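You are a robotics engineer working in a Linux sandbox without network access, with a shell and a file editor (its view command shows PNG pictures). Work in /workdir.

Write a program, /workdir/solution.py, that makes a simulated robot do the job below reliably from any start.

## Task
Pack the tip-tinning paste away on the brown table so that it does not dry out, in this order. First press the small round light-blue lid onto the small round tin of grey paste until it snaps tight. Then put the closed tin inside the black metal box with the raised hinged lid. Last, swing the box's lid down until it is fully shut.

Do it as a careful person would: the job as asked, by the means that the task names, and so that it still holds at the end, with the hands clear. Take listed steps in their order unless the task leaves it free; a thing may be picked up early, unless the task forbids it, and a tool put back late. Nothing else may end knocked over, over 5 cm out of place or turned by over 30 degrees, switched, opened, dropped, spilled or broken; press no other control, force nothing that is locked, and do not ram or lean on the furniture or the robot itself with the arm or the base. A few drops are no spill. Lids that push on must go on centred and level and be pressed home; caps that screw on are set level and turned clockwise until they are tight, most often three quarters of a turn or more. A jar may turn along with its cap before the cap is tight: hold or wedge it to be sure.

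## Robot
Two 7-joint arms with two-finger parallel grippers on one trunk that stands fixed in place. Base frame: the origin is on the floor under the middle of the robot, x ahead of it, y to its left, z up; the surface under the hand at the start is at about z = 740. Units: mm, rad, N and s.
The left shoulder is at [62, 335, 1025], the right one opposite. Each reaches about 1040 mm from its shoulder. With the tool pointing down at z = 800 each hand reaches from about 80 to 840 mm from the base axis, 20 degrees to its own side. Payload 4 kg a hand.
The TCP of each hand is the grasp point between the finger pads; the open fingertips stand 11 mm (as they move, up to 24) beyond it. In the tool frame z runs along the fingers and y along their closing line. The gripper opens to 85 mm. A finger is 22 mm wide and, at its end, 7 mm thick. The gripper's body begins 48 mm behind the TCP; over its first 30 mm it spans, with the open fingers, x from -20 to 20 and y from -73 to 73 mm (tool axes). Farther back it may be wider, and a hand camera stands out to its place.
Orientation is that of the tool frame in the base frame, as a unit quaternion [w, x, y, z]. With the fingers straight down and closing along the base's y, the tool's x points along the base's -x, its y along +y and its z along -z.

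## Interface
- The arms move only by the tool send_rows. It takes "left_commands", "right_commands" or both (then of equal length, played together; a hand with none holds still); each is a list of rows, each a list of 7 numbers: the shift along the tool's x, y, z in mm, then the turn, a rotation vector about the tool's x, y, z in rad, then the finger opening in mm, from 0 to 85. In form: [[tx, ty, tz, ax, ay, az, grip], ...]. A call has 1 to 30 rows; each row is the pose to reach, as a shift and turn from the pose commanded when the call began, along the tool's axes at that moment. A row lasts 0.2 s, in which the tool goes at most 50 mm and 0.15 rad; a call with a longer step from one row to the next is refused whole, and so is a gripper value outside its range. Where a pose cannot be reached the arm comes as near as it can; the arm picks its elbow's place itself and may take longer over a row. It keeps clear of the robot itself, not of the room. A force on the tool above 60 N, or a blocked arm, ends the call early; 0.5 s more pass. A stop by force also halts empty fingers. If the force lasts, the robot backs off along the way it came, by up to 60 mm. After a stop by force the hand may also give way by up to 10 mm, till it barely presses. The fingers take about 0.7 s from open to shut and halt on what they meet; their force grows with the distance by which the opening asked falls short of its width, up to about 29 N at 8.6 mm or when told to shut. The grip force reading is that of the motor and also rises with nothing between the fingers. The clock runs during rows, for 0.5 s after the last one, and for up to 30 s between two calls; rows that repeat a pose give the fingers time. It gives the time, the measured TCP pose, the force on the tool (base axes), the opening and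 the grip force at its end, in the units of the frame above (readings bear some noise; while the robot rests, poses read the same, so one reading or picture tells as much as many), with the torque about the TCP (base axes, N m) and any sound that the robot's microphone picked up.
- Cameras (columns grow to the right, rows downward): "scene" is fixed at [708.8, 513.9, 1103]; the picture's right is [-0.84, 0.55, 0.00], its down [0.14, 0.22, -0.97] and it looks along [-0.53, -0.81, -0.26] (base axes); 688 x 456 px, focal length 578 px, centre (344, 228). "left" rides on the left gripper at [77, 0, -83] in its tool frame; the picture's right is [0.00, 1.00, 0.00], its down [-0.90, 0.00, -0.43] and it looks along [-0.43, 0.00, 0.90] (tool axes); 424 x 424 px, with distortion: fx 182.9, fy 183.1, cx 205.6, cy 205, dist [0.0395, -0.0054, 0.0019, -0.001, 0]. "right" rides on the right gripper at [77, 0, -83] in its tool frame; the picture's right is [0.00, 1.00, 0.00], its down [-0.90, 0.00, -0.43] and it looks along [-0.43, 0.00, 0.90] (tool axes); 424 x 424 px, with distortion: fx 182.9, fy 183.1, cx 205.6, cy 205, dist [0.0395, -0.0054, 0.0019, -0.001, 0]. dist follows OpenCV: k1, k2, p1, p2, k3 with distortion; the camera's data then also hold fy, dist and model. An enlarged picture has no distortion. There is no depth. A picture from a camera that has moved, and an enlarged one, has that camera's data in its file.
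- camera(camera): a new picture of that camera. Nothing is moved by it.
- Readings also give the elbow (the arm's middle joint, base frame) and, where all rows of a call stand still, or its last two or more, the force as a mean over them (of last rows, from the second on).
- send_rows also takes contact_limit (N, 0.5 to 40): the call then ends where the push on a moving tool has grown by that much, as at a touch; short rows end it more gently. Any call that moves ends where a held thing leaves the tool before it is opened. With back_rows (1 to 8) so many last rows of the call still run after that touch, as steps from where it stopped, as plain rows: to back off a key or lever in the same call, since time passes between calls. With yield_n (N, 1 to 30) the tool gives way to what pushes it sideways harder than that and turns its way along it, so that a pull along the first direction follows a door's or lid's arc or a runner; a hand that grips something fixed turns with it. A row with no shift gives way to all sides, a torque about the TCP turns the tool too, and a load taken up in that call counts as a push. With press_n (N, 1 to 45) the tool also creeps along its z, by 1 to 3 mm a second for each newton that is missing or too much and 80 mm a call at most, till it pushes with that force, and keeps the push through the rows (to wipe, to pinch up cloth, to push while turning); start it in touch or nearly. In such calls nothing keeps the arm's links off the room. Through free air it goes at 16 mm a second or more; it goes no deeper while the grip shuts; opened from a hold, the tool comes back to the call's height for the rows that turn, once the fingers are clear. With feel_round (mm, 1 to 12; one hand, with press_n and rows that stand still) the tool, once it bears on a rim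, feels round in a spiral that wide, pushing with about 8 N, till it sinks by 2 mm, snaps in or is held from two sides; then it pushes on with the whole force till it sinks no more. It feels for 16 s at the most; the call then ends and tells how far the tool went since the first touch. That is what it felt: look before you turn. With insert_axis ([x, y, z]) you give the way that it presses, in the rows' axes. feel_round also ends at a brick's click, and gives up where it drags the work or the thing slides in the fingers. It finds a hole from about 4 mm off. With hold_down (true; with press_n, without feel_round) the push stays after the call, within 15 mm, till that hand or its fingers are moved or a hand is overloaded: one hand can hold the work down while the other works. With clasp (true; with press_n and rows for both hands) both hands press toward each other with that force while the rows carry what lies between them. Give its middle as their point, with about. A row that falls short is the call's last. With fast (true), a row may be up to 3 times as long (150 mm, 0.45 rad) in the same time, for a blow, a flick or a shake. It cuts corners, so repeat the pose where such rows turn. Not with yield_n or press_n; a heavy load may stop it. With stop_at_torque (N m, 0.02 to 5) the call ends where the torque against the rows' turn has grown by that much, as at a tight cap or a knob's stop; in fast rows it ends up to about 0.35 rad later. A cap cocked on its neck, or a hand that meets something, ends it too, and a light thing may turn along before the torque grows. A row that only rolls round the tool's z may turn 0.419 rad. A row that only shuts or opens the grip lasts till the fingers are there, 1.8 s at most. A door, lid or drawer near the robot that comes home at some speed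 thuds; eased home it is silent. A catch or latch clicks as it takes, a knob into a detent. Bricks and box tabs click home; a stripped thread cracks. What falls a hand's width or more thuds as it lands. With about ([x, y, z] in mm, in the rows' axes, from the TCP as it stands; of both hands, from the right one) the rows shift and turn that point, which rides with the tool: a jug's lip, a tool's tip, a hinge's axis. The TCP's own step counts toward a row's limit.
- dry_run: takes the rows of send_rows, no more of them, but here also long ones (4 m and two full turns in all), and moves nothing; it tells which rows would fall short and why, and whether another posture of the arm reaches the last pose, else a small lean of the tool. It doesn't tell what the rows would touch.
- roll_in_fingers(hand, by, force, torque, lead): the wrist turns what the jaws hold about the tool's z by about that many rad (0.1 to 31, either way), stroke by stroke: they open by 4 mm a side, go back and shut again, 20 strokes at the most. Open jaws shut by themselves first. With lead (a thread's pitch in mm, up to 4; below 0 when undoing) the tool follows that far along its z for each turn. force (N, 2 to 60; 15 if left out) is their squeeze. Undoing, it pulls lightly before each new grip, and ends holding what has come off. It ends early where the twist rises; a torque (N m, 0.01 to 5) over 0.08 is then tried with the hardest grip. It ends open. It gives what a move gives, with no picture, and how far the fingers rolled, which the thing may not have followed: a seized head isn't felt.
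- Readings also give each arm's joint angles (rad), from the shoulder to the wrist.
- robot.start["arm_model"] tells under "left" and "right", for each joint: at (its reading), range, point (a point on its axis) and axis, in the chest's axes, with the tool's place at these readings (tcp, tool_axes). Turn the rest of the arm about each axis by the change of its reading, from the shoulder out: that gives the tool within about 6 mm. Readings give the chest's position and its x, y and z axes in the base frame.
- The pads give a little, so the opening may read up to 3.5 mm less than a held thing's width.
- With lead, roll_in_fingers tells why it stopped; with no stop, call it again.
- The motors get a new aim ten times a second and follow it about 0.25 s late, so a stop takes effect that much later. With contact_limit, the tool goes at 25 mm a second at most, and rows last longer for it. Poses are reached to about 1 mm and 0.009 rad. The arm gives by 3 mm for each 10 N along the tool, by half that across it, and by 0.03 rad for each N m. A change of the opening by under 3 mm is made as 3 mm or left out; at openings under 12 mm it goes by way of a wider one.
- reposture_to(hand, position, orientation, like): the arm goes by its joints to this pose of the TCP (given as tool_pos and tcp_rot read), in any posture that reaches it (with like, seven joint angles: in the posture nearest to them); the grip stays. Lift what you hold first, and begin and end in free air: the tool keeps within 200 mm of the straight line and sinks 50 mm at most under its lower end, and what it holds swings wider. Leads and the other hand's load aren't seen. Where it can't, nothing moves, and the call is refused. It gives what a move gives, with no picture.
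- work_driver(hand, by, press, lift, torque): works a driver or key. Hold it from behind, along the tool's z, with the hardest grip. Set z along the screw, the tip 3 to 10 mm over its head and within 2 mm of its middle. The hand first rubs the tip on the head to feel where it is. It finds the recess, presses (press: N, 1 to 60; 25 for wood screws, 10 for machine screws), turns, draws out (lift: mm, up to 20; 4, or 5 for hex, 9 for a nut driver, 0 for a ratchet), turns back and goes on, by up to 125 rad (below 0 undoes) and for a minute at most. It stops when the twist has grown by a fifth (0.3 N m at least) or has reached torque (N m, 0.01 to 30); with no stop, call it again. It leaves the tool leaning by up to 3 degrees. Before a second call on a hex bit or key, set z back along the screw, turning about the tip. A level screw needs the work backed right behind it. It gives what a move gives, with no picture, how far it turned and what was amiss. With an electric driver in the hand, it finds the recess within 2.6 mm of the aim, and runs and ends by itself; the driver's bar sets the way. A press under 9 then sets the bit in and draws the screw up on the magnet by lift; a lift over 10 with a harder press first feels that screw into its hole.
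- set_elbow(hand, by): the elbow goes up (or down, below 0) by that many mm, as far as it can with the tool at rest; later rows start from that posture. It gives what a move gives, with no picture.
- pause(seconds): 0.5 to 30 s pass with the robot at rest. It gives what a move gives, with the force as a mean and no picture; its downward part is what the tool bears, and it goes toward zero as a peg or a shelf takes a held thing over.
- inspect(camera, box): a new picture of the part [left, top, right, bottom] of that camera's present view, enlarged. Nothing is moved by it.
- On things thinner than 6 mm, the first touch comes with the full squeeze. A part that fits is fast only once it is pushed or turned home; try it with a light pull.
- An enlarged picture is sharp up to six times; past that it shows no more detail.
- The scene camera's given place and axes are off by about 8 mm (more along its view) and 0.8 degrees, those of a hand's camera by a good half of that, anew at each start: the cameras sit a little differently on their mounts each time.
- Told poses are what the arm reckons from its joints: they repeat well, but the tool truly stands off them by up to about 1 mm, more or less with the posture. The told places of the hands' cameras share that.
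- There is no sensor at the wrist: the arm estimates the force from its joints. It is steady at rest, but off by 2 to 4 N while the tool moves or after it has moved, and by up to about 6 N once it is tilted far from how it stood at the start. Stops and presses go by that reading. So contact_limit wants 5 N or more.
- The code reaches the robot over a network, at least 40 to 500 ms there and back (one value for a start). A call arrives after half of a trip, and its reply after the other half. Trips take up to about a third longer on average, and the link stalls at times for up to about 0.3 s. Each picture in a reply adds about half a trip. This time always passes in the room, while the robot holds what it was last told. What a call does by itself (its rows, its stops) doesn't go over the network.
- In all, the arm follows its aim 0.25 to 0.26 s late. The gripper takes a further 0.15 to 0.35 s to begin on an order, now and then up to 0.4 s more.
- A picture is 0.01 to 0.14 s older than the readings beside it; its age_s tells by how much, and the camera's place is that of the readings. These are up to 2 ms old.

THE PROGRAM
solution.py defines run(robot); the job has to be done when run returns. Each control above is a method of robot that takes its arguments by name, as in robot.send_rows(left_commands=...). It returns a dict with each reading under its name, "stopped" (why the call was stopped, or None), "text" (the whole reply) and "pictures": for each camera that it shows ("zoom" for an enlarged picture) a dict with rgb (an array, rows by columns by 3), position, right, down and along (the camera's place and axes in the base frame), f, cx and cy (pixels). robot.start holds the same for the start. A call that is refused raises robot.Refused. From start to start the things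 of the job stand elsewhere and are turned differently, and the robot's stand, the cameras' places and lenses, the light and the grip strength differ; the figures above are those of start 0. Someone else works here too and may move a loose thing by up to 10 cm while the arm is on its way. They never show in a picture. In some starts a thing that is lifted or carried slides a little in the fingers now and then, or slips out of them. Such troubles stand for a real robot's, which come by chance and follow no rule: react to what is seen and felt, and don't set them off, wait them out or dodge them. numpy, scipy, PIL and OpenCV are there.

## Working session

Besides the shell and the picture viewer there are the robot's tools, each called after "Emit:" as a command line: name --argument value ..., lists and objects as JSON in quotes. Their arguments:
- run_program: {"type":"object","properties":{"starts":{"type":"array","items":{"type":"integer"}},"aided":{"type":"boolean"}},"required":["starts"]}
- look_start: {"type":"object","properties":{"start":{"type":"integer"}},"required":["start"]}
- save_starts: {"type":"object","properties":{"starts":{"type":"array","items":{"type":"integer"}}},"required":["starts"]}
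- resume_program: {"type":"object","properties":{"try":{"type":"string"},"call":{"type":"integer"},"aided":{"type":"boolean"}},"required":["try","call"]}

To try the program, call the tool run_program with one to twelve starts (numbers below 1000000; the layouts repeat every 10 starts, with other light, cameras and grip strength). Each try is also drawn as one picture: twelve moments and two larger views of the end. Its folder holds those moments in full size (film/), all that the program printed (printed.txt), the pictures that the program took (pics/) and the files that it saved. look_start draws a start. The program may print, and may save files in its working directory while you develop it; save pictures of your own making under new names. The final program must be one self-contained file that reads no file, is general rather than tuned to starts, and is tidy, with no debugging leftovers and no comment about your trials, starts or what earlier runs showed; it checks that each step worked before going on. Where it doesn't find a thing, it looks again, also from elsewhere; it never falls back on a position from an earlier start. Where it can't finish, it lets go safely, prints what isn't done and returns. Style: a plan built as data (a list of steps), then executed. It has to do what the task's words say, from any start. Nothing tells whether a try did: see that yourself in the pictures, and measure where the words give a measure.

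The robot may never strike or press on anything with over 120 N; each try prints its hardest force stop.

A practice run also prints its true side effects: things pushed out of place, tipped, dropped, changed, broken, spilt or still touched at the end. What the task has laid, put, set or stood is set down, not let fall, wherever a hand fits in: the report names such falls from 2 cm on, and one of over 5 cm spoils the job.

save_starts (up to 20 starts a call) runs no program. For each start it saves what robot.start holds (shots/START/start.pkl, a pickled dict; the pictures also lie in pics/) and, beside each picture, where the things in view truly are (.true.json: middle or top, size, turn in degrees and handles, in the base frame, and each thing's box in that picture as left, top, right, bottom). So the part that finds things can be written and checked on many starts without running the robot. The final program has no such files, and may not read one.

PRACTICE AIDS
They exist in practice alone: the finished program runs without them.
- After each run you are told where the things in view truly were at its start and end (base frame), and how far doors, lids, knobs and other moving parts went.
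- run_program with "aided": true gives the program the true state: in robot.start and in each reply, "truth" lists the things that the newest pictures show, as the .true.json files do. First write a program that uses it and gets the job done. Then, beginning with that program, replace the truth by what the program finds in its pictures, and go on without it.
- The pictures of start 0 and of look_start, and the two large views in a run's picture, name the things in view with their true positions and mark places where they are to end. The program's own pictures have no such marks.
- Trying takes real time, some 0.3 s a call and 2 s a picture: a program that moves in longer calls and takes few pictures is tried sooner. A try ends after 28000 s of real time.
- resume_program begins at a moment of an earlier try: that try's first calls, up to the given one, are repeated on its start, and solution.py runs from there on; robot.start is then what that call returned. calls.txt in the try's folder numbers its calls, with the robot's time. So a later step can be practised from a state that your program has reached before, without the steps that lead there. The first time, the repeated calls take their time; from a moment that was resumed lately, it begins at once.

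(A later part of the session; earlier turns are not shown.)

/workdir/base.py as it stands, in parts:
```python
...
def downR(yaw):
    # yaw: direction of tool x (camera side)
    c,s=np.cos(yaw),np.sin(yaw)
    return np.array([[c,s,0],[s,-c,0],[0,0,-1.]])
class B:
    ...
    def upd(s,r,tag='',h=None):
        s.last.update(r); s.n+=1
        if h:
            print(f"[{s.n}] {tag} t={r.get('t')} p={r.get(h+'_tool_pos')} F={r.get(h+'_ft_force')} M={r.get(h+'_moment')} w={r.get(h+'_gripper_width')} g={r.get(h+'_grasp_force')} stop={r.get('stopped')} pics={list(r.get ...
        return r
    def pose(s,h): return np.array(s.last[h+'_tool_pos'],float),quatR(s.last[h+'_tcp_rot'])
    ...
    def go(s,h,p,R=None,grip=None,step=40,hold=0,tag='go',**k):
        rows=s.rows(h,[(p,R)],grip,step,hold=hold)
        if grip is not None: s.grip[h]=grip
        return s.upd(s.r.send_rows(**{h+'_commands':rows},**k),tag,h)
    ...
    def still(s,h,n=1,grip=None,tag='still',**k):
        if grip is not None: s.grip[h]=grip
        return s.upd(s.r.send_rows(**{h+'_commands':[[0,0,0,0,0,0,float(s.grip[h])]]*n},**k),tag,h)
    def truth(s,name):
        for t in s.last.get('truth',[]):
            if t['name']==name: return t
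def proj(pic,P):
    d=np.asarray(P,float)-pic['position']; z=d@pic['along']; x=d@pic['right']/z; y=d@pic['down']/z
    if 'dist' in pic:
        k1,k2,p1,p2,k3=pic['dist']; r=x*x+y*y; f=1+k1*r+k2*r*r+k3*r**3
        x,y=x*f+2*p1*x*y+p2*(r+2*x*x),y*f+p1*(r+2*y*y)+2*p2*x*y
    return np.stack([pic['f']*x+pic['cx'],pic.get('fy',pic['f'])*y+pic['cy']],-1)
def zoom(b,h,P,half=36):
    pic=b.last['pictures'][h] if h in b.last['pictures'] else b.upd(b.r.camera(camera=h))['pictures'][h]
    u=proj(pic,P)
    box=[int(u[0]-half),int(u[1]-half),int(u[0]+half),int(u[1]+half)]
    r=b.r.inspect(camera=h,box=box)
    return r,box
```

View /workdir/runs/002_start0/film.png

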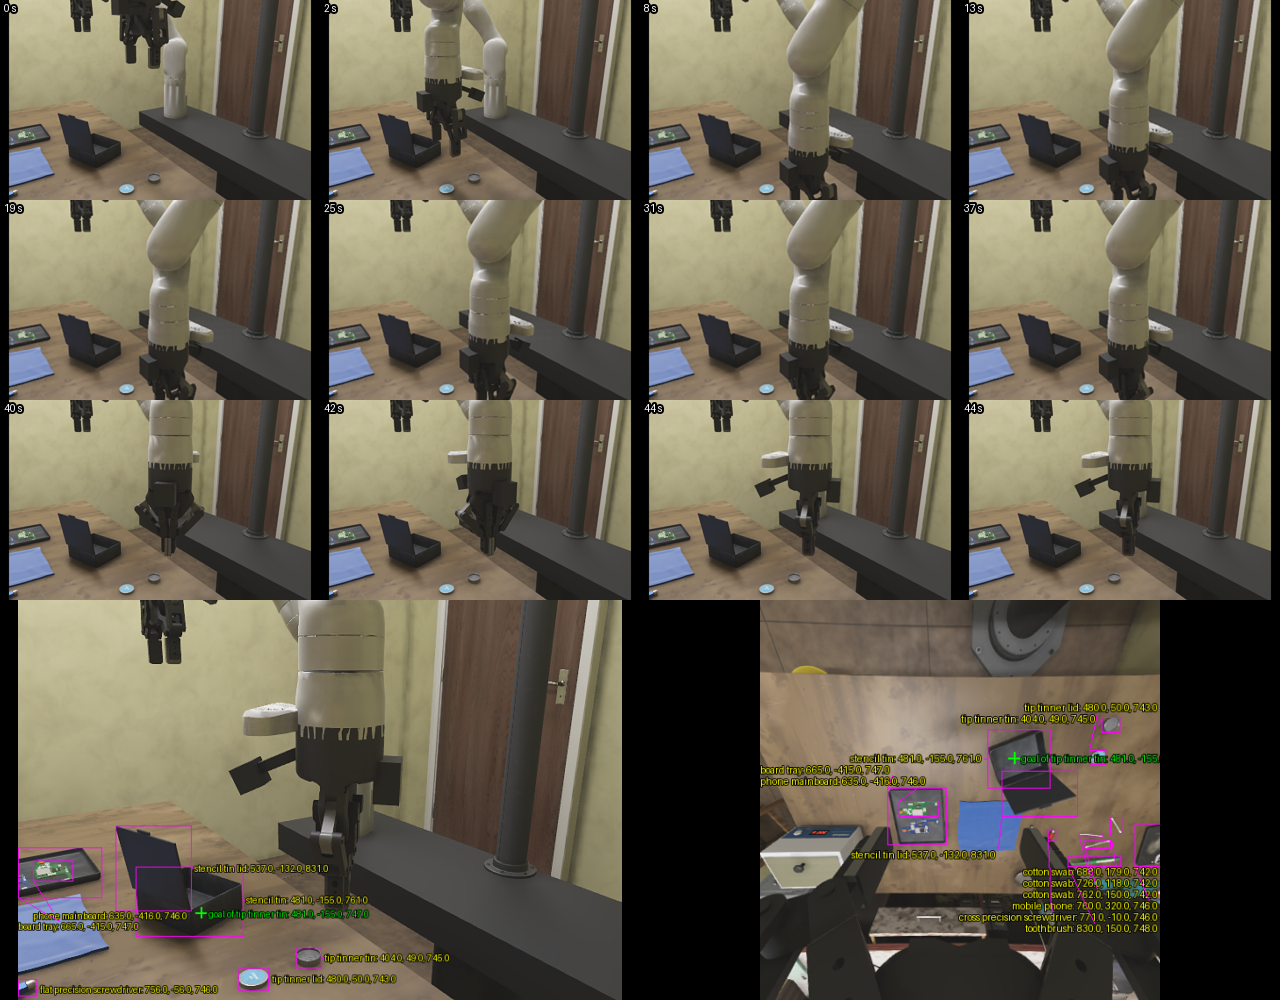

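```bash
cd /workdir; cat > mont.py <<'E'
import sys
from PIL import Image, ImageDraw
def mont(files,out,cols=3,scale=1.0,label=True):
    ims=[Image.open(f).convert('RGB') for f in files]
    ims=[i.resize((int(i.width*scale),int(i.height*scale)),Image.LANCZOS) if scale!=1 else i for i in ims]
    w=max(i.width for i in ims);h=max(i.height for i in ims)
    rows=(len(ims)+cols-1)//cols
    m=Image.new('RGB',(w*min(cols,len(ims)),h*rows))
    d=ImageDraw.Draw(m)
    for k,i in enumerate(ims):
        m.paste(i,(k%cols*w,k//cols*h))
        if label: d.text((k%cols*w+3,k//cols*h+3),'/'.join(files[k].split('/')[-3:]).replace('pics/',''),fill=(255,255,0))
    m.save(out)
if __name__=='__main__':
    mont(sys.argv[4:],sys.argv[1],int(sys.argv[2]),float(sys.argv[3]))
E
python3 mont.py v/a.png 3 1 runs/002_start0/pics/00[2-6]*.png; python3 mont.py v/b.png 2 1 runs/002_start0/pics/0{07,40,42,44}_scene.png
```

```text
(no output)
```

View /workdir/v/a.png

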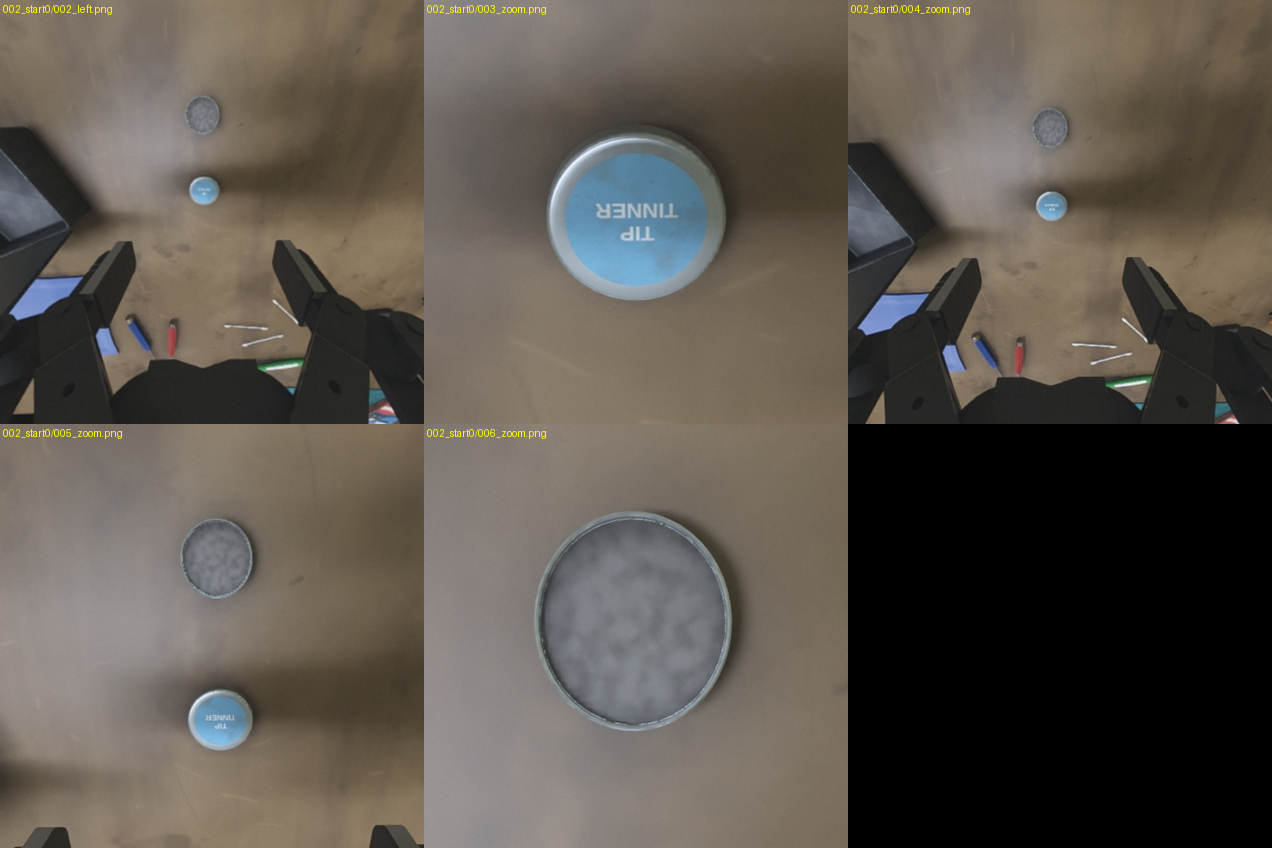

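View /workdir/v/b.png

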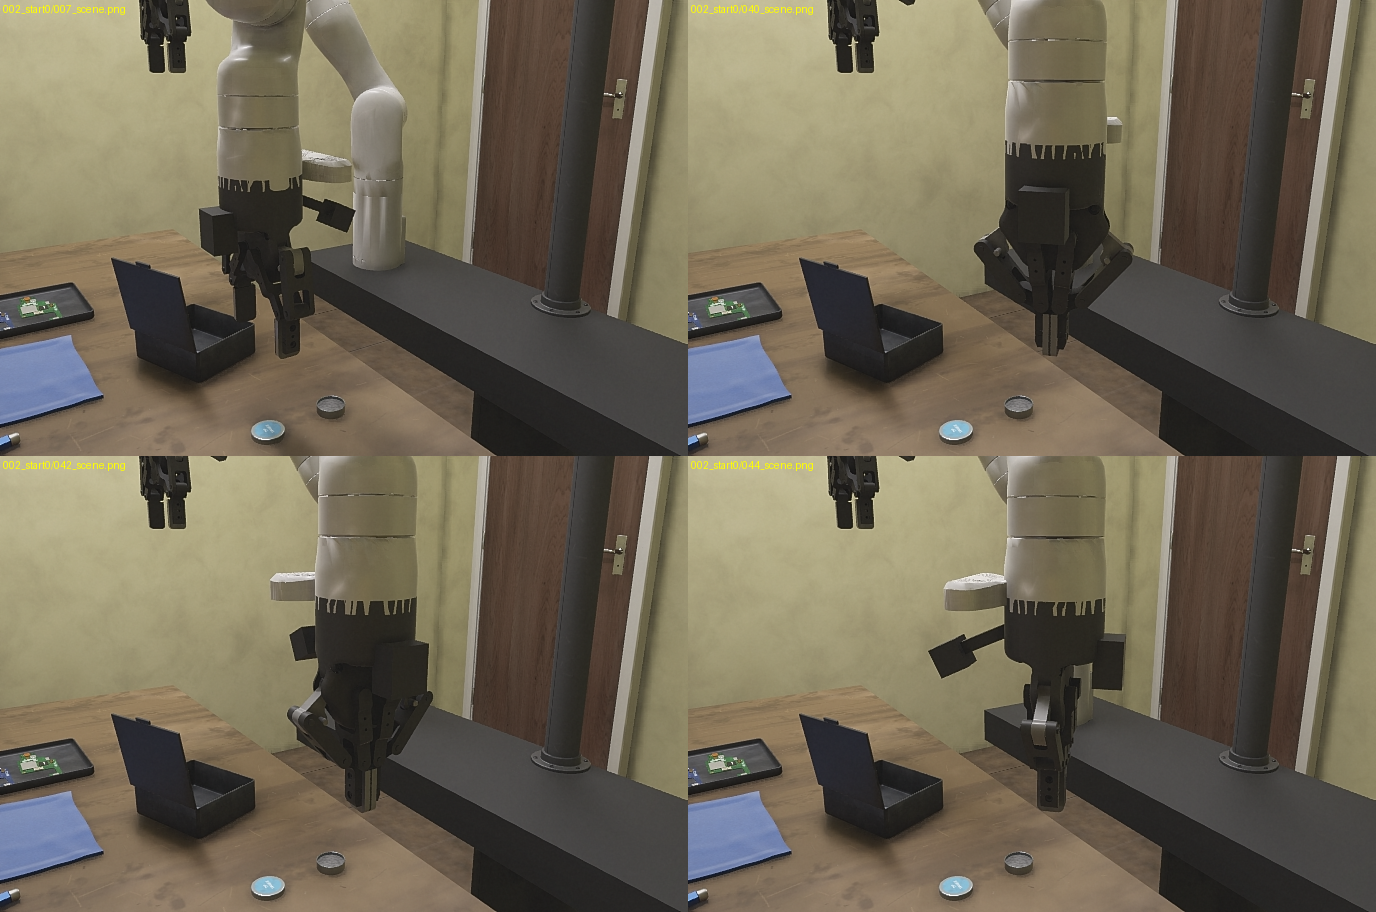

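```bash
cd /workdir; python3 - <<'E'
import json,numpy as np
from base import *
pic=json.load(open('runs/002_start0/pics/044_scene.json'))
for k in ('position','right','down','along'): pic[k]=np.array(pic[k])
p=np.array([449.7,169.6,899.4]);R=downR(np.pi*1.75)
def bp(u,v,n,R,p):
    d=pic['along']+pic['right']*(u-pic['cx'])/pic['f']+pic['down']*(v-pic['cy'])/pic['f']
    t=(p-pic['position'])@n/(d@n); return R.T@(pic['position']+t*d-p)
for name,(u,v) in dict(tipL=(1038,810),tipR=(1066,810),camfar=(928,652),camlow=(947,678),camr=(976,660),camtop=(960,635),blkTR=(1126,635),blkBR=(1122,690),blkBL=(1092,688),bodyL=(1005,650),bodyR=(1104,620),visL=(945,608),visT=(945,582),bodylow=(1010,662)).items():
    print(name,bp(u-688,v-456,R[:,1],R,p).round())
R=downR(np.pi*1.25);p=np.array([449.3,169.5,899.9])
for name,(u,v) in dict(tipL=(1040,355),tipR=(1059,355),fL=(1034,345),fR=(1068,345),f2L=(1032,312),f2R=(1069,312),kL=(1020,305),kR=(1085,303),knL=(973,245),knR=(1133,250),bodyL=(1005,200),bodyR=(1105,200)).items():
    print(name,bp(u-688,v,R[:,0],R,p).round())
E
cat > ex2.py <<'E'
def run(robot):
    b=B(robot); h='left'
    lid=np.array(b.truth('tip tinner lid')['centre']); tin=np.array(b.truth('tip tinner tin')['centre'])
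    box=b.truth('stencil tin'); bl=b.truth('stencil tin lid')
    def tr(*names):
        r=robot.camera(camera='scene'); b.last['truth']=r['truth']
        for n in names or ('tip tinner lid','tip tinner tin'): print('    ',{k:v for k,v in (b.truth(n) or {}).items() if k not in('box','axis','moves','shut_open')})
    def zm(P,half=45):
        b.upd(robot.camera(camera=h)); zoom(b,h,P,half)
    def szoom(P,half=57):
        u=proj(robot.start['pictures']['scene'],P); robot.inspect(camera='scene',box=[int(u[0]-half),int(min(u[1]+half*.66,456)-half*1.32),int(u[0]+half),int(min(u[1]+half*.66,456))])
    R=downR(np.pi)
    b.go(h,[lid[0],lid[1],800],R,grip=50)
    zm(lid)
    b.go(h,[lid[0],lid[1],764.2],R,step=10,hold=1)
    zm(lid)
    r=b.still(h,grip=20); print(r['text'])
    zm(lid); tr(); szoom(lid)
    b.go(h,[lid[0],lid[1],815],R,step=15)
    b.go(h,[tin[0],tin[1],815],R,step=25)
    p,_=b.pose(h); zm(p-[0,0,20]); zm(tin); tr()
    b.go(h,[tin[0],tin[1],778],R,step=10)
    for i in range(3): b.go(h,[tin[0],tin[1],778],R,hold=1)
    tr(); szoom(tin)
    r=b.go(h,[tin[0],tin[1],762],R,step=1,contact_limit=6); print(r['text'][-300:])
    tr(); szoom(tin); zm(tin)
    for f in (10,20,30):
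        r=b.still(h,n=8,press_n=f); print(r['text'][-300:])
        tr(); szoom(tin)
    zm(tin)
    b.go(h,b.pose(h)[0]+[0,0,0.5],R)
    b.still(h,grip=48)
    b.go(h,[tin[0],tin[1],800],R,step=10)
    zm(tin); tr(); szoom(tin)
    b.still(h,grip=0)
    r=b.go(h,[tin[0],tin[1],762],R,step=2,contact_limit=6); print(r['text'][-300:])
    for f in (20,30,45):
        r=b.still(h,n=8,press_n=f); print(r['text'][-300:])
        tr()
    b.go(h,[tin[0],tin[1],800],R,step=10)
    b.still(h,grip=50)
    zm(tin); tr(); szoom(tin)
E
cat base.py ex2.py > solution.py
```

```text
tipL [23. -0. 20.]
tipR [-0. -0. 18.]
camfar [ 113.   -0. -109.]
camlow [ 98.  -0. -88.]
camr [  73.    0. -104.]
camtop [  86.    0. -124.]
blkTR [ -43.   -0. -128.]
blkBR [-41.  -0. -86.]
blkBL [-19.   0. -86.]
bodyL [  50.   -0. -113.]
bodyR [ -26.   -0. -139.]
visL [  97.    0. -144.]
visT [  97.   -0. -164.]
bodylow [  46.   -0. -104.]
tipL [  0. -22.  22.]
tipR [ 0. -6. 20.]
fL [  0. -27.  13.]
fR [ 0.  1. 10.]
f2L [ -0. -29. -16.]
f2R [  0.   2. -18.]
kL [  0. -39. -21.]
kR [  0.  14. -27.]
knL [  0. -77. -70.]
knR [ -0.  50. -73.]
bodyL [  -0.  -50. -108.]
bodyR [   0.   27. -111.]
```

Emit:
run_program --starts '[0]' --aided true

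```text
start 0: the program ran to its end; ended at 41 s after 61 calls; force stops 0; side effects: none; picture: runs/003_start0/film.png
truly, at the start (base frame, mm): tip tinner tin middle [404.0, 49.0, 745.0], turned -148.0 degrees; stencil tin middle [481.0, -155.0, 761.0], turned -68.0 degrees; stencil tin lid middle [537.0, -132.0, 831.0], turned to 100.0 degrees (shut 0.0, open 110.0); tip tinner lid middle [480.0, 50.0, 743.0], turned -90.0 degrees; cotton swab middle [688.0, 179.0, 742.0], turned -138.0 degrees; cotton swab middle [726.0, 118.0, 742.0], turned -96.0 degrees; phone mainboard middle [635.0, -416.0, 746.0], turned -89.0 degrees; cross precision screwdriver middle [771.0, -10.0, 746.0], turned -6.0 degrees; flat precision screwdriver middle [756.0, -56.0, 746.0], turned 14.0 degrees; board tray middle [665.0, -415.0, 747.0], turned -88.0 degrees; cotton swab middle [762.0, 150.0, 742.0], turned -66.0 degrees
truly, at the end (base frame, mm): tip tinner tin middle [406.0, 47.0, 745.0], turned -148.0 degrees; stencil tin middle [481.0, -155.0, 761.0], turned -68.0 degrees; stencil tin lid middle [537.0, -132.0, 831.0], turned to 100.0 degrees (shut 0.0, open 110.0); tip tinner lid middle [406.0, 47.0, 750.0], turned -90.0 degrees; cotton swab middle [688.0, 179.0, 742.0], turned -138.0 degrees; cotton swab middle [726.0, 118.0, 742.0], turned -96.0 degrees; flat precision screwdriver middle [756.0, -56.0, 746.0], turned 14.0 degrees; cross precision screwdriver middle [771.0, -10.0, 746.0], turned -6.0 degrees; cotton swab middle [762.0, 150.0, 742.0], turned -66.0 degrees; microfibre cloth middle [703.0, -202.0, 743.0], its own corners [[605.0, -109.0, 743.0], [609.0, -295.0, 743.0], [795.0, -292.0, 743.0], [791.0, -107.0, 743.0]], 100%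 lying open; phone mainboard middle [635.0, -416.0, 746.0], turned -89.0 degrees; board tray middle [665.0, -415.0, 747.0], turned -88.0 degrees; toothbrush middle [830.0, 150.0, 748.0], turned -82.0 degrees; mobile phone middle [760.0, 320.0, 746.0], turned -78.0 degrees
truly, parts that move: stencil tin lid turns from 0 (shut) to 110 (open) degrees: 100 at the start, 100 to 100 on the way, 100 at the end
31, 0.545, -1.503, 1.445, 0.546, 1.642, 2.525]
right_elbow: [195.0, -495.0, 1388.0]
left joints allow a turn about the tool's z of: [1.571, -6.283]
chest position: [-0.2, -0.1, 1024.7]
chest axes: [[1.0, 0.0, 0.0003], [0.0, 1.0, 0.0], [-0.0003, 0.0, 1.0]]
     {'name': 'tip tinner lid', 'centre': [406.0, 47.0, 750.0], 'size': [36.0, 35.0, 6.0], 'yaw': -90.0, 'tilt': 0, 'foot_top_z': [747.0, 753.0]}
     {'name': 'tip tinner tin', 'centre': [406.0, 47.0, 745.0], 'size': [31.0, 31.0, 10.0], 'yaw': -148.0, 'tilt': 0, 'foot_top_z': [740.0, 749.0]}
[28] still t=35.6 p=[403.9, 48.9, 776.2] F=[-3.9, 4.4, 29.5] M=[0.18, 0.28, 0.01] w=0.0 g=18.7 stop=None pics=[] {}
ht_grasp_force: 0.0
right_joint angles: [-0.831, 0.545, -1.503, 1.445, 0.546, 1.642, 2.525]
right_elbow: [195.0, -495.0, 1388.0]
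left joints allow a turn about the tool's z of: [1.571, -6.283]
chest position: [-0.4, -0.1, 1024.7]
chest axes: [[1.0, 0.0, 0.0005], [0.0, 1.0, 0.0], [-0.0005, 0.0, 1.0]]
     {'name': 'tip tinner lid', 'centre': [406.0, 46.0, 750.0], 'size': [36.0, 35.0, 6.0], 'yaw': -90.0, 'tilt': 0, 'foot_top_z': [747.0, 753.0]}
     {'name': 'tip tinner tin', 'centre': [406.0, 46.0, 745.0], 'size': [31.0, 31.0, 10.0], 'yaw': -148.0, 'tilt': 0, 'foot_top_z': [740.0, 749.0]}
[29] still t=37.9 p=[404.6, 48.4, 776.1] F=[-6.7, 5.5, 45.4] M=[0.18, 0.36, -0.02] w=0.0 g=19.4 stop=None pics=[] {}
ght_grasp_force: 0.0
right_joint angles: [-0.831, 0.545, -1.503, 1.445, 0.546, 1.642, 2.525]
right_elbow: [195.0, -495.0, 1388.0]
left joints allow a turn about the tool's z of: [1.571, -6.283]
chest position: [-0.7, 0.1, 1024.9]
chest axes: [[1.0, 0.0, 0.0008], [0.0, 1.0, 0.0], [-0.0008, 0.0, 1.0]]
     {'name': 'tip tinner lid', 'centre': [407.0, 46.0, 750.0], 'size': [36.0, 35.0, 6.0], 'yaw': -90.0, 'tilt': 0, 'foot_top_z': [747.0, 753.0]}
     {'name': 'tip tinner tin', 'centre': [407.0, 46.0, 745.0], 'size': [31.0, 31.0, 10.0], 'yaw': -148.0, 'tilt': 0, 'foot_top_z': [740.0, 749.0]}
[30] go t=39.2 p=[402.5, 50.9, 777.6] F=[-0.8, 0.8, -0.5] M=[-0.03, -0.08, -0.01] w=0.0 g=23.5 stop=None pics=[] {}
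[31] still t=40.7 p=[402.7, 50.6, 778.0] F=[-0.7, 0.6, -0.8] M=[0.0, -0.09, -0.02] w=50.4 g=0.0 stop=None pics=[] {}
     {'name': 'tip tinner lid', 'centre': [406.0, 47.0, 750.0], 'size': [36.0, 35.0, 6.0], 'yaw': -90.0, 'tilt': 0, 'foot_top_z': [747.0, 753.0]}
     {'name': 'tip tinner tin', 'centre': [406.0, 47.0, 745.0], 'size': [31.0, 31.0, 10.0], 'yaw': -148.0, 'tilt': 0, 'foot_top_z': [740.0, 749.0]}
```

```bash
cd /workdir; cat > pr.sh <<'E'
grep -vE "^(right_|left_|chest|left joints|right joints|t: |ht_|ght_|[0-9 .,-]+\]?$)" "$1"/printed.txt | cut -c1-${2:-330}
E
sh pr.sh runs/003_start0; python3 mont.py v/a.png 4 0.9 $(ls runs/003_start0/pics/*zoom.png); ls runs/003_start0/pics/*zoom.png | wc -l
```

```text
[1] go t=2.0 p=[480.5, 49.9, 800.2] F=[1.1, -0.4, -0.3] M=[0.08, 0.1, 0.12] w=50.4 g=0.0 stop=None pics=[] {}
[3] go t=3.7 p=[479.7, 49.9, 764.1] F=[-0.4, -0.7, 1.5] M=[0.22, -0.12, 0.2] w=50.4 g=0.0 stop=None pics=[] {}
[5] still t=5.3 p=[479.7, 49.7, 765.7] F=[-0.6, 0.5, 2.5] M=[0.07, -0.05, 0.06] w=34.4 g=28.5 stop=None pics=[] {}
     {'name': 'tip tinner lid', 'centre': [480.0, 50.0, 743.0], 'size': [36.0, 35.0, 6.0], 'yaw': -90.0, 'tilt': 0, 'foot_top_z': [740.0, 746.0]}
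     {'name': 'tip tinner tin', 'centre': [404.0, 49.0, 745.0], 'size': [31.0, 31.0, 10.0], 'yaw': -148.0, 'tilt': 0, 'foot_top_z': [740.0, 749.0]}
[7] go t=7.1 p=[480.1, 50.8, 813.5] F=[1.6, 1.4, -2.4] M=[-0.24, 0.22, 0.0] w=34.4 g=29.0 stop=None pics=[] {}
[8] go t=8.6 p=[404.1, 49.2, 815.3] F=[0.8, 1.3, -0.7] M=[-0.07, 0.06, 0.06] w=34.4 g=28.5 stop=None pics=[] {}
     {'name': 'tip tinner lid', 'centre': [405.0, 49.0, 792.0], 'size': [36.0, 35.0, 6.0], 'yaw': -90.0, 'tilt': 0, 'foot_top_z': [789.0, 795.0]}
     {'name': 'tip tinner tin', 'centre': [404.0, 49.0, 745.0], 'size': [31.0, 31.0, 10.0], 'yaw': -148.0, 'tilt': 0, 'foot_top_z': [740.0, 749.0]}
[11] go t=10.4 p=[403.2, 48.1, 776.9] F=[0.1, -0.8, 0.4] M=[0.27, -0.01, 0.01] w=34.4 g=28.2 stop=None pics=[] {}
[12] go t=11.4 p=[404.1, 49.5, 778.9] F=[0.3, 0.5, 0.1] M=[0.09, 0.03, -0.02] w=34.4 g=28.8 stop=None pics=[] {}
[13] go t=12.4 p=[404.9, 48.9, 777.6] F=[0.4, -0.2, 0.2] M=[0.18, 0.03, -0.02] w=34.4 g=29.4 stop=None pics=[] {}
[14] go t=13.4 p=[403.6, 48.4, 777.7] F=[1.0, 1.2, -0.2] M=[-0.08, 0.12, -0.02] w=34.4 g=28.8 stop=None pics=[] {}
     {'name': 'tip tinner lid', 'centre': [404.0, 49.0, 755.0], 'size': [36.0, 35.0, 6.0], 'yaw': -90.0, 'tilt': 0, 'foot_top_z': [752.0, 758.0]}
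     {'name': 'tip tinner tin', 'centre': [404.0, 49.0, 745.0], 'size': [31.0, 31.0, 10.0], 'yaw': -148.0, 'tilt': 0, 'foot_top_z': [740.0, 749.0]}
[15] go t=16.2 p=[404.0, 49.0, 773.9] F=[0.6, -0.1, 0.8] M=[0.12, 0.03, 0.03] w=34.4 g=29.2 stop=stopped in row 9 (left hand): the force on the tool changed by as much as was asked; the commanded pose now lies on the row's line, as far along as the tool got pics=[] {}
 about the tool's z of: [1.571, -6.283]
stopped in row 9 (left hand): the force on the tool changed by as much as was asked; the commanded pose now lies on the row's line, as far along as the tool got
     {'name': 'tip tinner lid', 'centre': [404.0, 49.0, 751.0], 'size': [36.0, 35.0, 6.0], 'yaw': -90.0, 'tilt': 0, 'foot_top_z': [748.0, 754.0]}
     {'name': 'tip tinner tin', 'centre': [404.0, 49.0, 745.0], 'size': [31.0, 31.0, 10.0], 'yaw': -148.0, 'tilt': 0, 'foot_top_z': [740.0, 750.0]}
[17] still t=18.7 p=[404.2, 48.3, 773.5] F=[-0.6, 1.1, 10.2] M=[0.14, 0.05, 0.06] w=34.4 g=28.8 stop=None pics=[] {}
     {'name': 'tip tinner lid', 'centre': [405.0, 49.0, 751.0], 'size': [36.0, 35.0, 6.0], 'yaw': -90.0, 'tilt': 0, 'foot_top_z': [748.0, 754.0]}
     {'name': 'tip tinner tin', 'centre': [404.0, 49.0, 745.0], 'size': [31.0, 31.0, 10.0], 'yaw': -148.0, 'tilt': 0, 'foot_top_z': [740.0, 749.0]}
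[18] still t=21.1 p=[404.0, 48.2, 772.6] F=[-2.3, 3.2, 21.0] M=[0.24, 0.15, 0.05] w=34.4 g=28.8 stop=None pics=[] {'heard': 'snap'}
ce: 0.1
heard: snap
     {'name': 'tip tinner lid', 'centre': [405.0, 48.0, 750.0], 'size': [36.0, 35.0, 6.0], 'yaw': -90.0, 'tilt': 0, 'foot_top_z': [747.0, 753.0]}
     {'name': 'tip tinner tin', 'centre': [405.0, 48.0, 745.0], 'size': [31.0, 31.0, 10.0], 'yaw': -148.0, 'tilt': 0, 'foot_top_z': [740.0, 749.0]}
[19] still t=23.5 p=[404.5, 47.8, 772.6] F=[-5.2, 4.0, 31.5] M=[0.28, 0.21, 0.06] w=34.4 g=29.2 stop=None pics=[] {}
     {'name': 'tip tinner lid', 'centre': [405.0, 48.0, 750.0], 'size': [36.0, 35.0, 6.0], 'yaw': -90.0, 'tilt': 0, 'foot_top_z': [747.0, 753.0]}
     {'name': 'tip tinner tin', 'centre': [405.0, 48.0, 745.0], 'size': [31.0, 31.0, 10.0], 'yaw': -148.0, 'tilt': 0, 'foot_top_z': [740.0, 749.0]}
[21] go t=24.6 p=[404.9, 47.6, 772.5] F=[-3.7, 2.9, 28.8] M=[0.29, 0.2, 0.04] w=34.4 g=28.4 stop=None pics=[] {}
[22] still t=26.2 p=[405.0, 47.4, 772.4] F=[1.1, 0.5, 0.3] M=[-0.01, 0.13, -0.03] w=48.0 g=0.2 stop=None pics=[] {}
[23] go t=27.4 p=[403.2, 50.5, 786.3] F=[0.6, 0.4, -1.3] M=[-0.01, 0.11, 0.01] w=48.0 g=0.0 stop=None pics=[] {}
     {'name': 'tip tinner lid', 'centre': [406.0, 48.0, 750.0], 'size': [36.0, 35.0, 6.0], 'yaw': -90.0, 'tilt': 0, 'foot_top_z': [747.0, 753.0]}
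     {'name': 'tip tinner tin', 'centre': [406.0, 48.0, 745.0], 'size': [31.0, 31.0, 10.0], 'yaw': -148.0, 'tilt': 0, 'foot_top_z': [740.0, 749.0]}
[25] still t=29.2 p=[403.1, 50.5, 785.8] F=[0.5, 0.5, -1.3] M=[0.0, 0.09, 0.01] w=0.0 g=23.4 stop=None pics=[] {}
[26] go t=31.2 p=[403.5, 49.5, 776.7] F=[0.7, 0.2, 0.7] M=[0.11, 0.17, 0.04] w=0.0 g=19.2 stop=stopped in row 7 (left hand): the force on the tool changed by as much as was asked; the commanded pose now lies on the row's line, as far along as the tool got pics=[] {}
 about the tool's z of: [1.571, -6.283]
stopped in row 7 (left hand): the force on the tool changed by as much as was asked; the commanded pose now lies on the row's line, as far along as the tool got
[27] still t=33.4 p=[403.8, 49.2, 776.3] F=[-3.0, 3.3, 19.6] M=[0.16, 0.23, 0.0] w=0.0 g=19.0 stop=None pics=[] {}
     {'name': 'tip tinner lid', 'centre': [406.0, 47.0, 750.0], 'size': [36.0, 35.0, 6.0], 'yaw': -90.0, 'tilt': 0, 'foot_top_z': [747.0, 753.0]}
     {'name': 'tip tinner tin', 'centre': [406.0, 47.0, 745.0], 'size': [31.0, 31.0, 10.0], 'yaw': -148.0, 'tilt': 0, 'foot_top_z': [740.0, 749.0]}
[28] still t=35.6 p=[403.9, 48.9, 776.2] F=[-3.9, 4.4, 29.5] M=[0.18, 0.28, 0.01] w=0.0 g=18.7 stop=None pics=[] {}
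     {'name': 'tip tinner lid', 'centre': [406.0, 46.0, 750.0], 'size': [36.0, 35.0, 6.0], 'yaw': -90.0, 'tilt': 0, 'foot_top_z': [747.0, 753.0]}
     {'name': 'tip tinner tin', 'centre': [406.0, 46.0, 745.0], 'size': [31.0, 31.0, 10.0], 'yaw': -148.0, 'tilt': 0, 'foot_top_z': [740.0, 749.0]}
[29] still t=37.9 p=[404.6, 48.4, 776.1] F=[-6.7, 5.5, 45.4] M=[0.18, 0.36, -0.02] w=0.0 g=19.4 stop=None pics=[] {}
     {'name': 'tip tinner lid', 'centre': [407.0, 46.0, 750.0], 'size': [36.0, 35.0, 6.0], 'yaw': -90.0, 'tilt': 0, 'foot_top_z': [747.0, 753.0]}
     {'name': 'tip tinner tin', 'centre': [407.0, 46.0, 745.0], 'size': [31.0, 31.0, 10.0], 'yaw': -148.0, 'tilt': 0, 'foot_top_z': [740.0, 749.0]}
[30] go t=39.2 p=[402.5, 50.9, 777.6] F=[-0.8, 0.8, -0.5] M=[-0.03, -0.08, -0.01] w=0.0 g=23.5 stop=None pics=[] {}
[31] still t=40.7 p=[402.7, 50.6, 778.0] F=[-0.7, 0.6, -0.8] M=[0.0, -0.09, -0.02] w=50.4 g=0.0 stop=None pics=[] {}
     {'name': 'tip tinner lid', 'centre': [406.0, 47.0, 750.0], 'size': [36.0, 35.0, 6.0], 'yaw': -90.0, 'tilt': 0, 'foot_top_z': [747.0, 753.0]}
     {'name': 'tip tinner tin', 'centre': [406.0, 47.0, 745.0], 'size': [31.0, 31.0, 10.0], 'yaw': -148.0, 'tilt': 0, 'foot_top_z': [740.0, 749.0]}
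17
```

View /workdir/v/a.png

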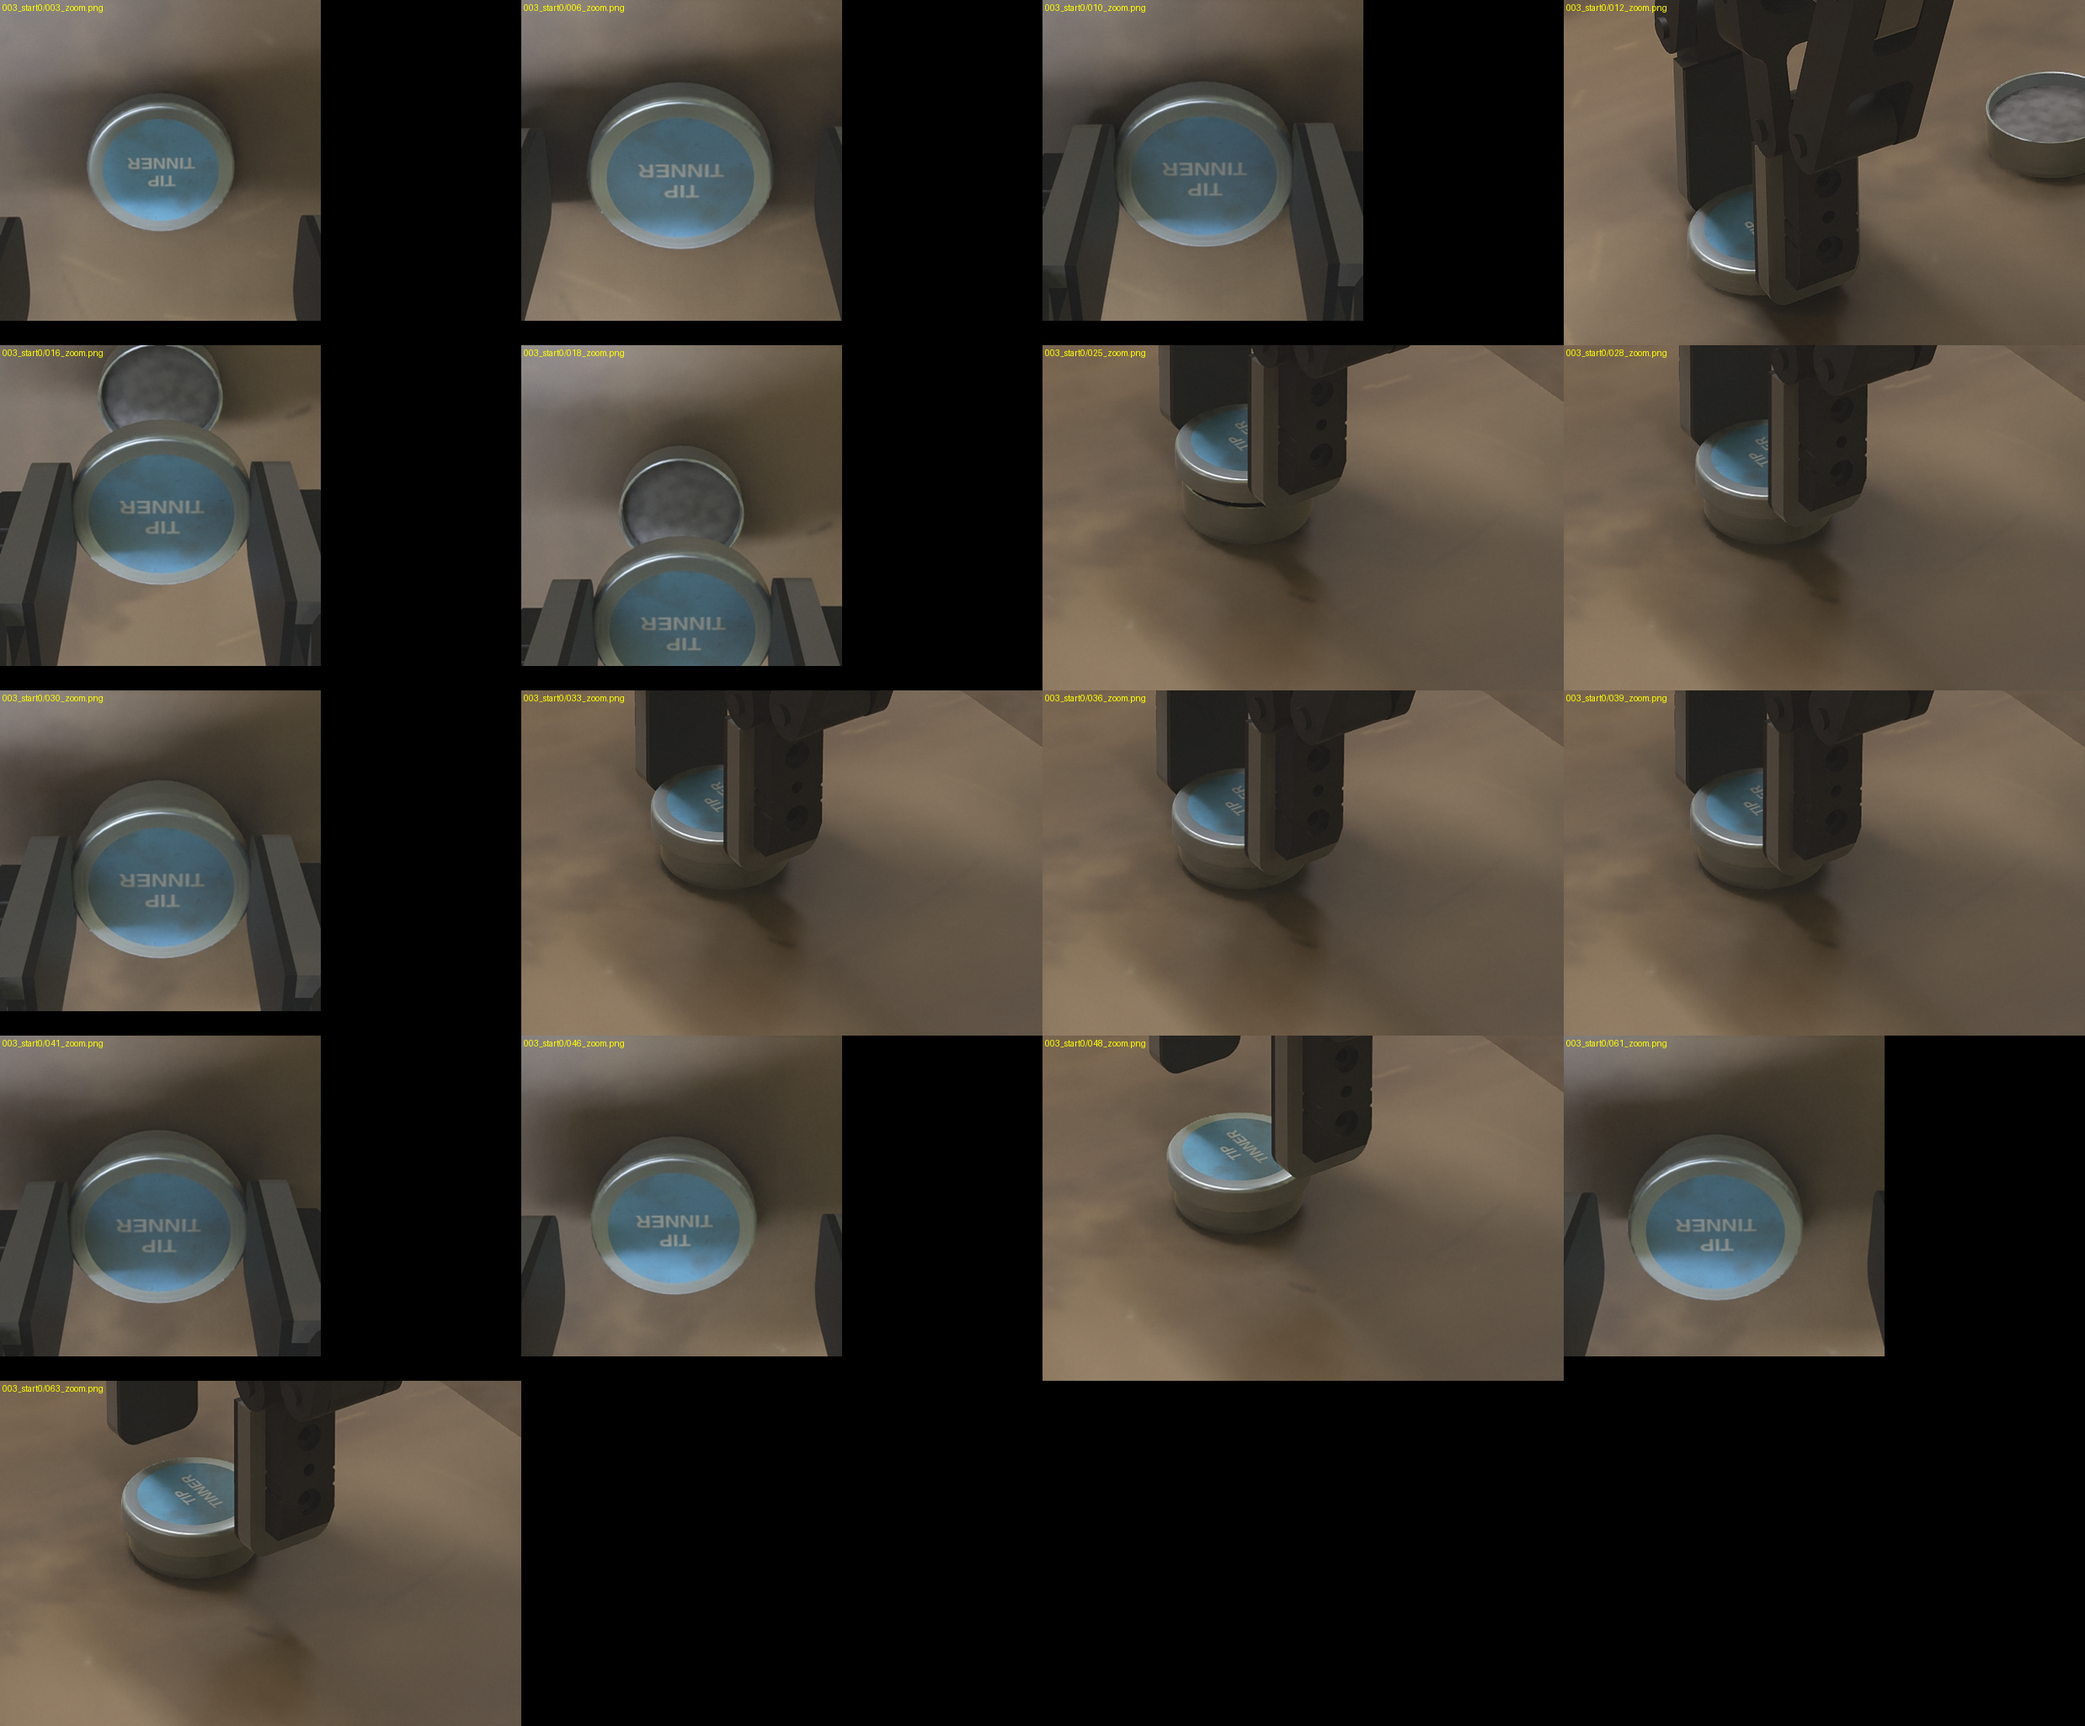

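```bash
cd /workdir; cat > ex3.py <<'E'
def run(robot):
    b=B(robot); h='left'
    lid=np.array(b.truth('tip tinner lid')['centre']); tin=np.array(b.truth('tip tinner tin')['centre'])
    box=b.truth('stencil tin'); bl=b.truth('stencil tin lid')
    def tr(*names):
        r=robot.camera(camera='scene'); b.last['truth']=r['truth']
        for n in names or ('tip tinner lid','tip tinner tin'): print('    ',{k:v for k,v in (b.truth(n) or {}).items() if k not in('box','axis','moves','shut_open','size')})
    def zm(P,half=45):
        b.upd(robot.camera(camera=h)); zoom(b,h,P,half)
    def szoom(P,half=57):
        u=proj(robot.start['pictures']['scene'],P); robot.inspect(camera='scene',box=[int(u[0]-half),int(min(u[1]+half*.66,456)-half*1.32),int(u[0]+half),int(min(u[1]+half*.66,456))])
    R=downR(np.pi)
    b.go('right',[400,-520,1100])
    b.go(h,[lid[0],lid[1],800],R,grip=50)
    b.go(h,[lid[0],lid[1],765],R,step=10,hold=1)
    r=b.still(h,grip=20)
    b.go(h,[lid[0],lid[1],790],R,step=15)
    for off in ((4,0),(3,0),(0,2.5),(2,0),(0,1.5),(1,0)):
        tin=np.array(b.truth('tip tinner tin')['centre'])
        b.go(h,[tin[0]+off[0],tin[1]+off[1],782],R,step=25)
        r=b.go(h,[tin[0]+off[0],tin[1]+off[1],762],R,step=1,contact_limit=6,tag=f'off {off}')
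        r=b.still(h,n=4,press_n=6)
        tr()
        b.go(h,b.pose(h)[0]+[0,0,12],R)
    tin=np.array(b.truth('tip tinner tin')['centre'])
    b.go(h,[tin[0]+2.5,tin[1],782],R,step=25)
    r=b.go(h,[tin[0]+2.5,tin[1],762],R,step=1,contact_limit=6)
    r=b.still(h,n=8,press_n=25,feel_round=4); print(r['text'][-400:])
    tr(); szoom(tin)
    c=np.array(box['centre']); piv=np.array(bl['pivot']); f=c-piv; f[2]=0; f/=np.linalg.norm(f)
    yaw=np.arctan2(f[1],f[0]); Rb=downR(yaw)
    b.go(h,b.pose(h)[0]+[0,0,150],R,step=20)
    tr()
    P=c+f*10
    b.go(h,[P[0],P[1],920],Rb,step=30)
    robot.camera(camera=h); robot.inspect(camera=h,box=[100,60,310,270])
    b.go(h,[P[0],P[1],790],Rb,step=15)
    b.go(h,[P[0],P[1],760],Rb,step=2,contact_limit=6)
    tr();robot.camera(camera=h)
    b.still(h,grip=48)
    b.go(h,[P[0],P[1],940],Rb,step=20)
    tr();robot.camera(camera=h);robot.inspect(camera=h,box=[100,60,310,270])
    b.still(h,grip=0)
    def at(ang,r=85,lift=0):
        a=np.radians(ang); return piv+f*r*np.cos(a)+np.array([0,0,r*np.sin(a)+24+lift])
    P=piv-f*45
    b.go(h,[P[0],P[1],940],Rb)
    b.go(h,[P[0],P[1],782+85+24],Rb,step=15)
    for ang in (105,95,85,70,55,40,25,12):
        a=np.radians(ang)
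        b.go(h,at(ang)-f*11,Rb,step=5,hold=2,tag=f'ang {ang}')
        tr('stencil tin','stencil tin lid')
    b.go(h,at(0,85,-8)-f*5,Rb,step=2,contact_limit=6)
    tr('stencil tin','stencil tin lid')
    for F in (10,20,30):
        b.still(h,n=6,press_n=F); tr('stencil tin','stencil tin lid')
    b.go(h,b.pose(h)[0]+[0,0,100],Rb)
    tr('stencil tin','stencil tin lid'); robot.camera(camera=h); szoom(c,90)
E
cat base.py ex3.py > solution.py
```

```text
(no output)
```

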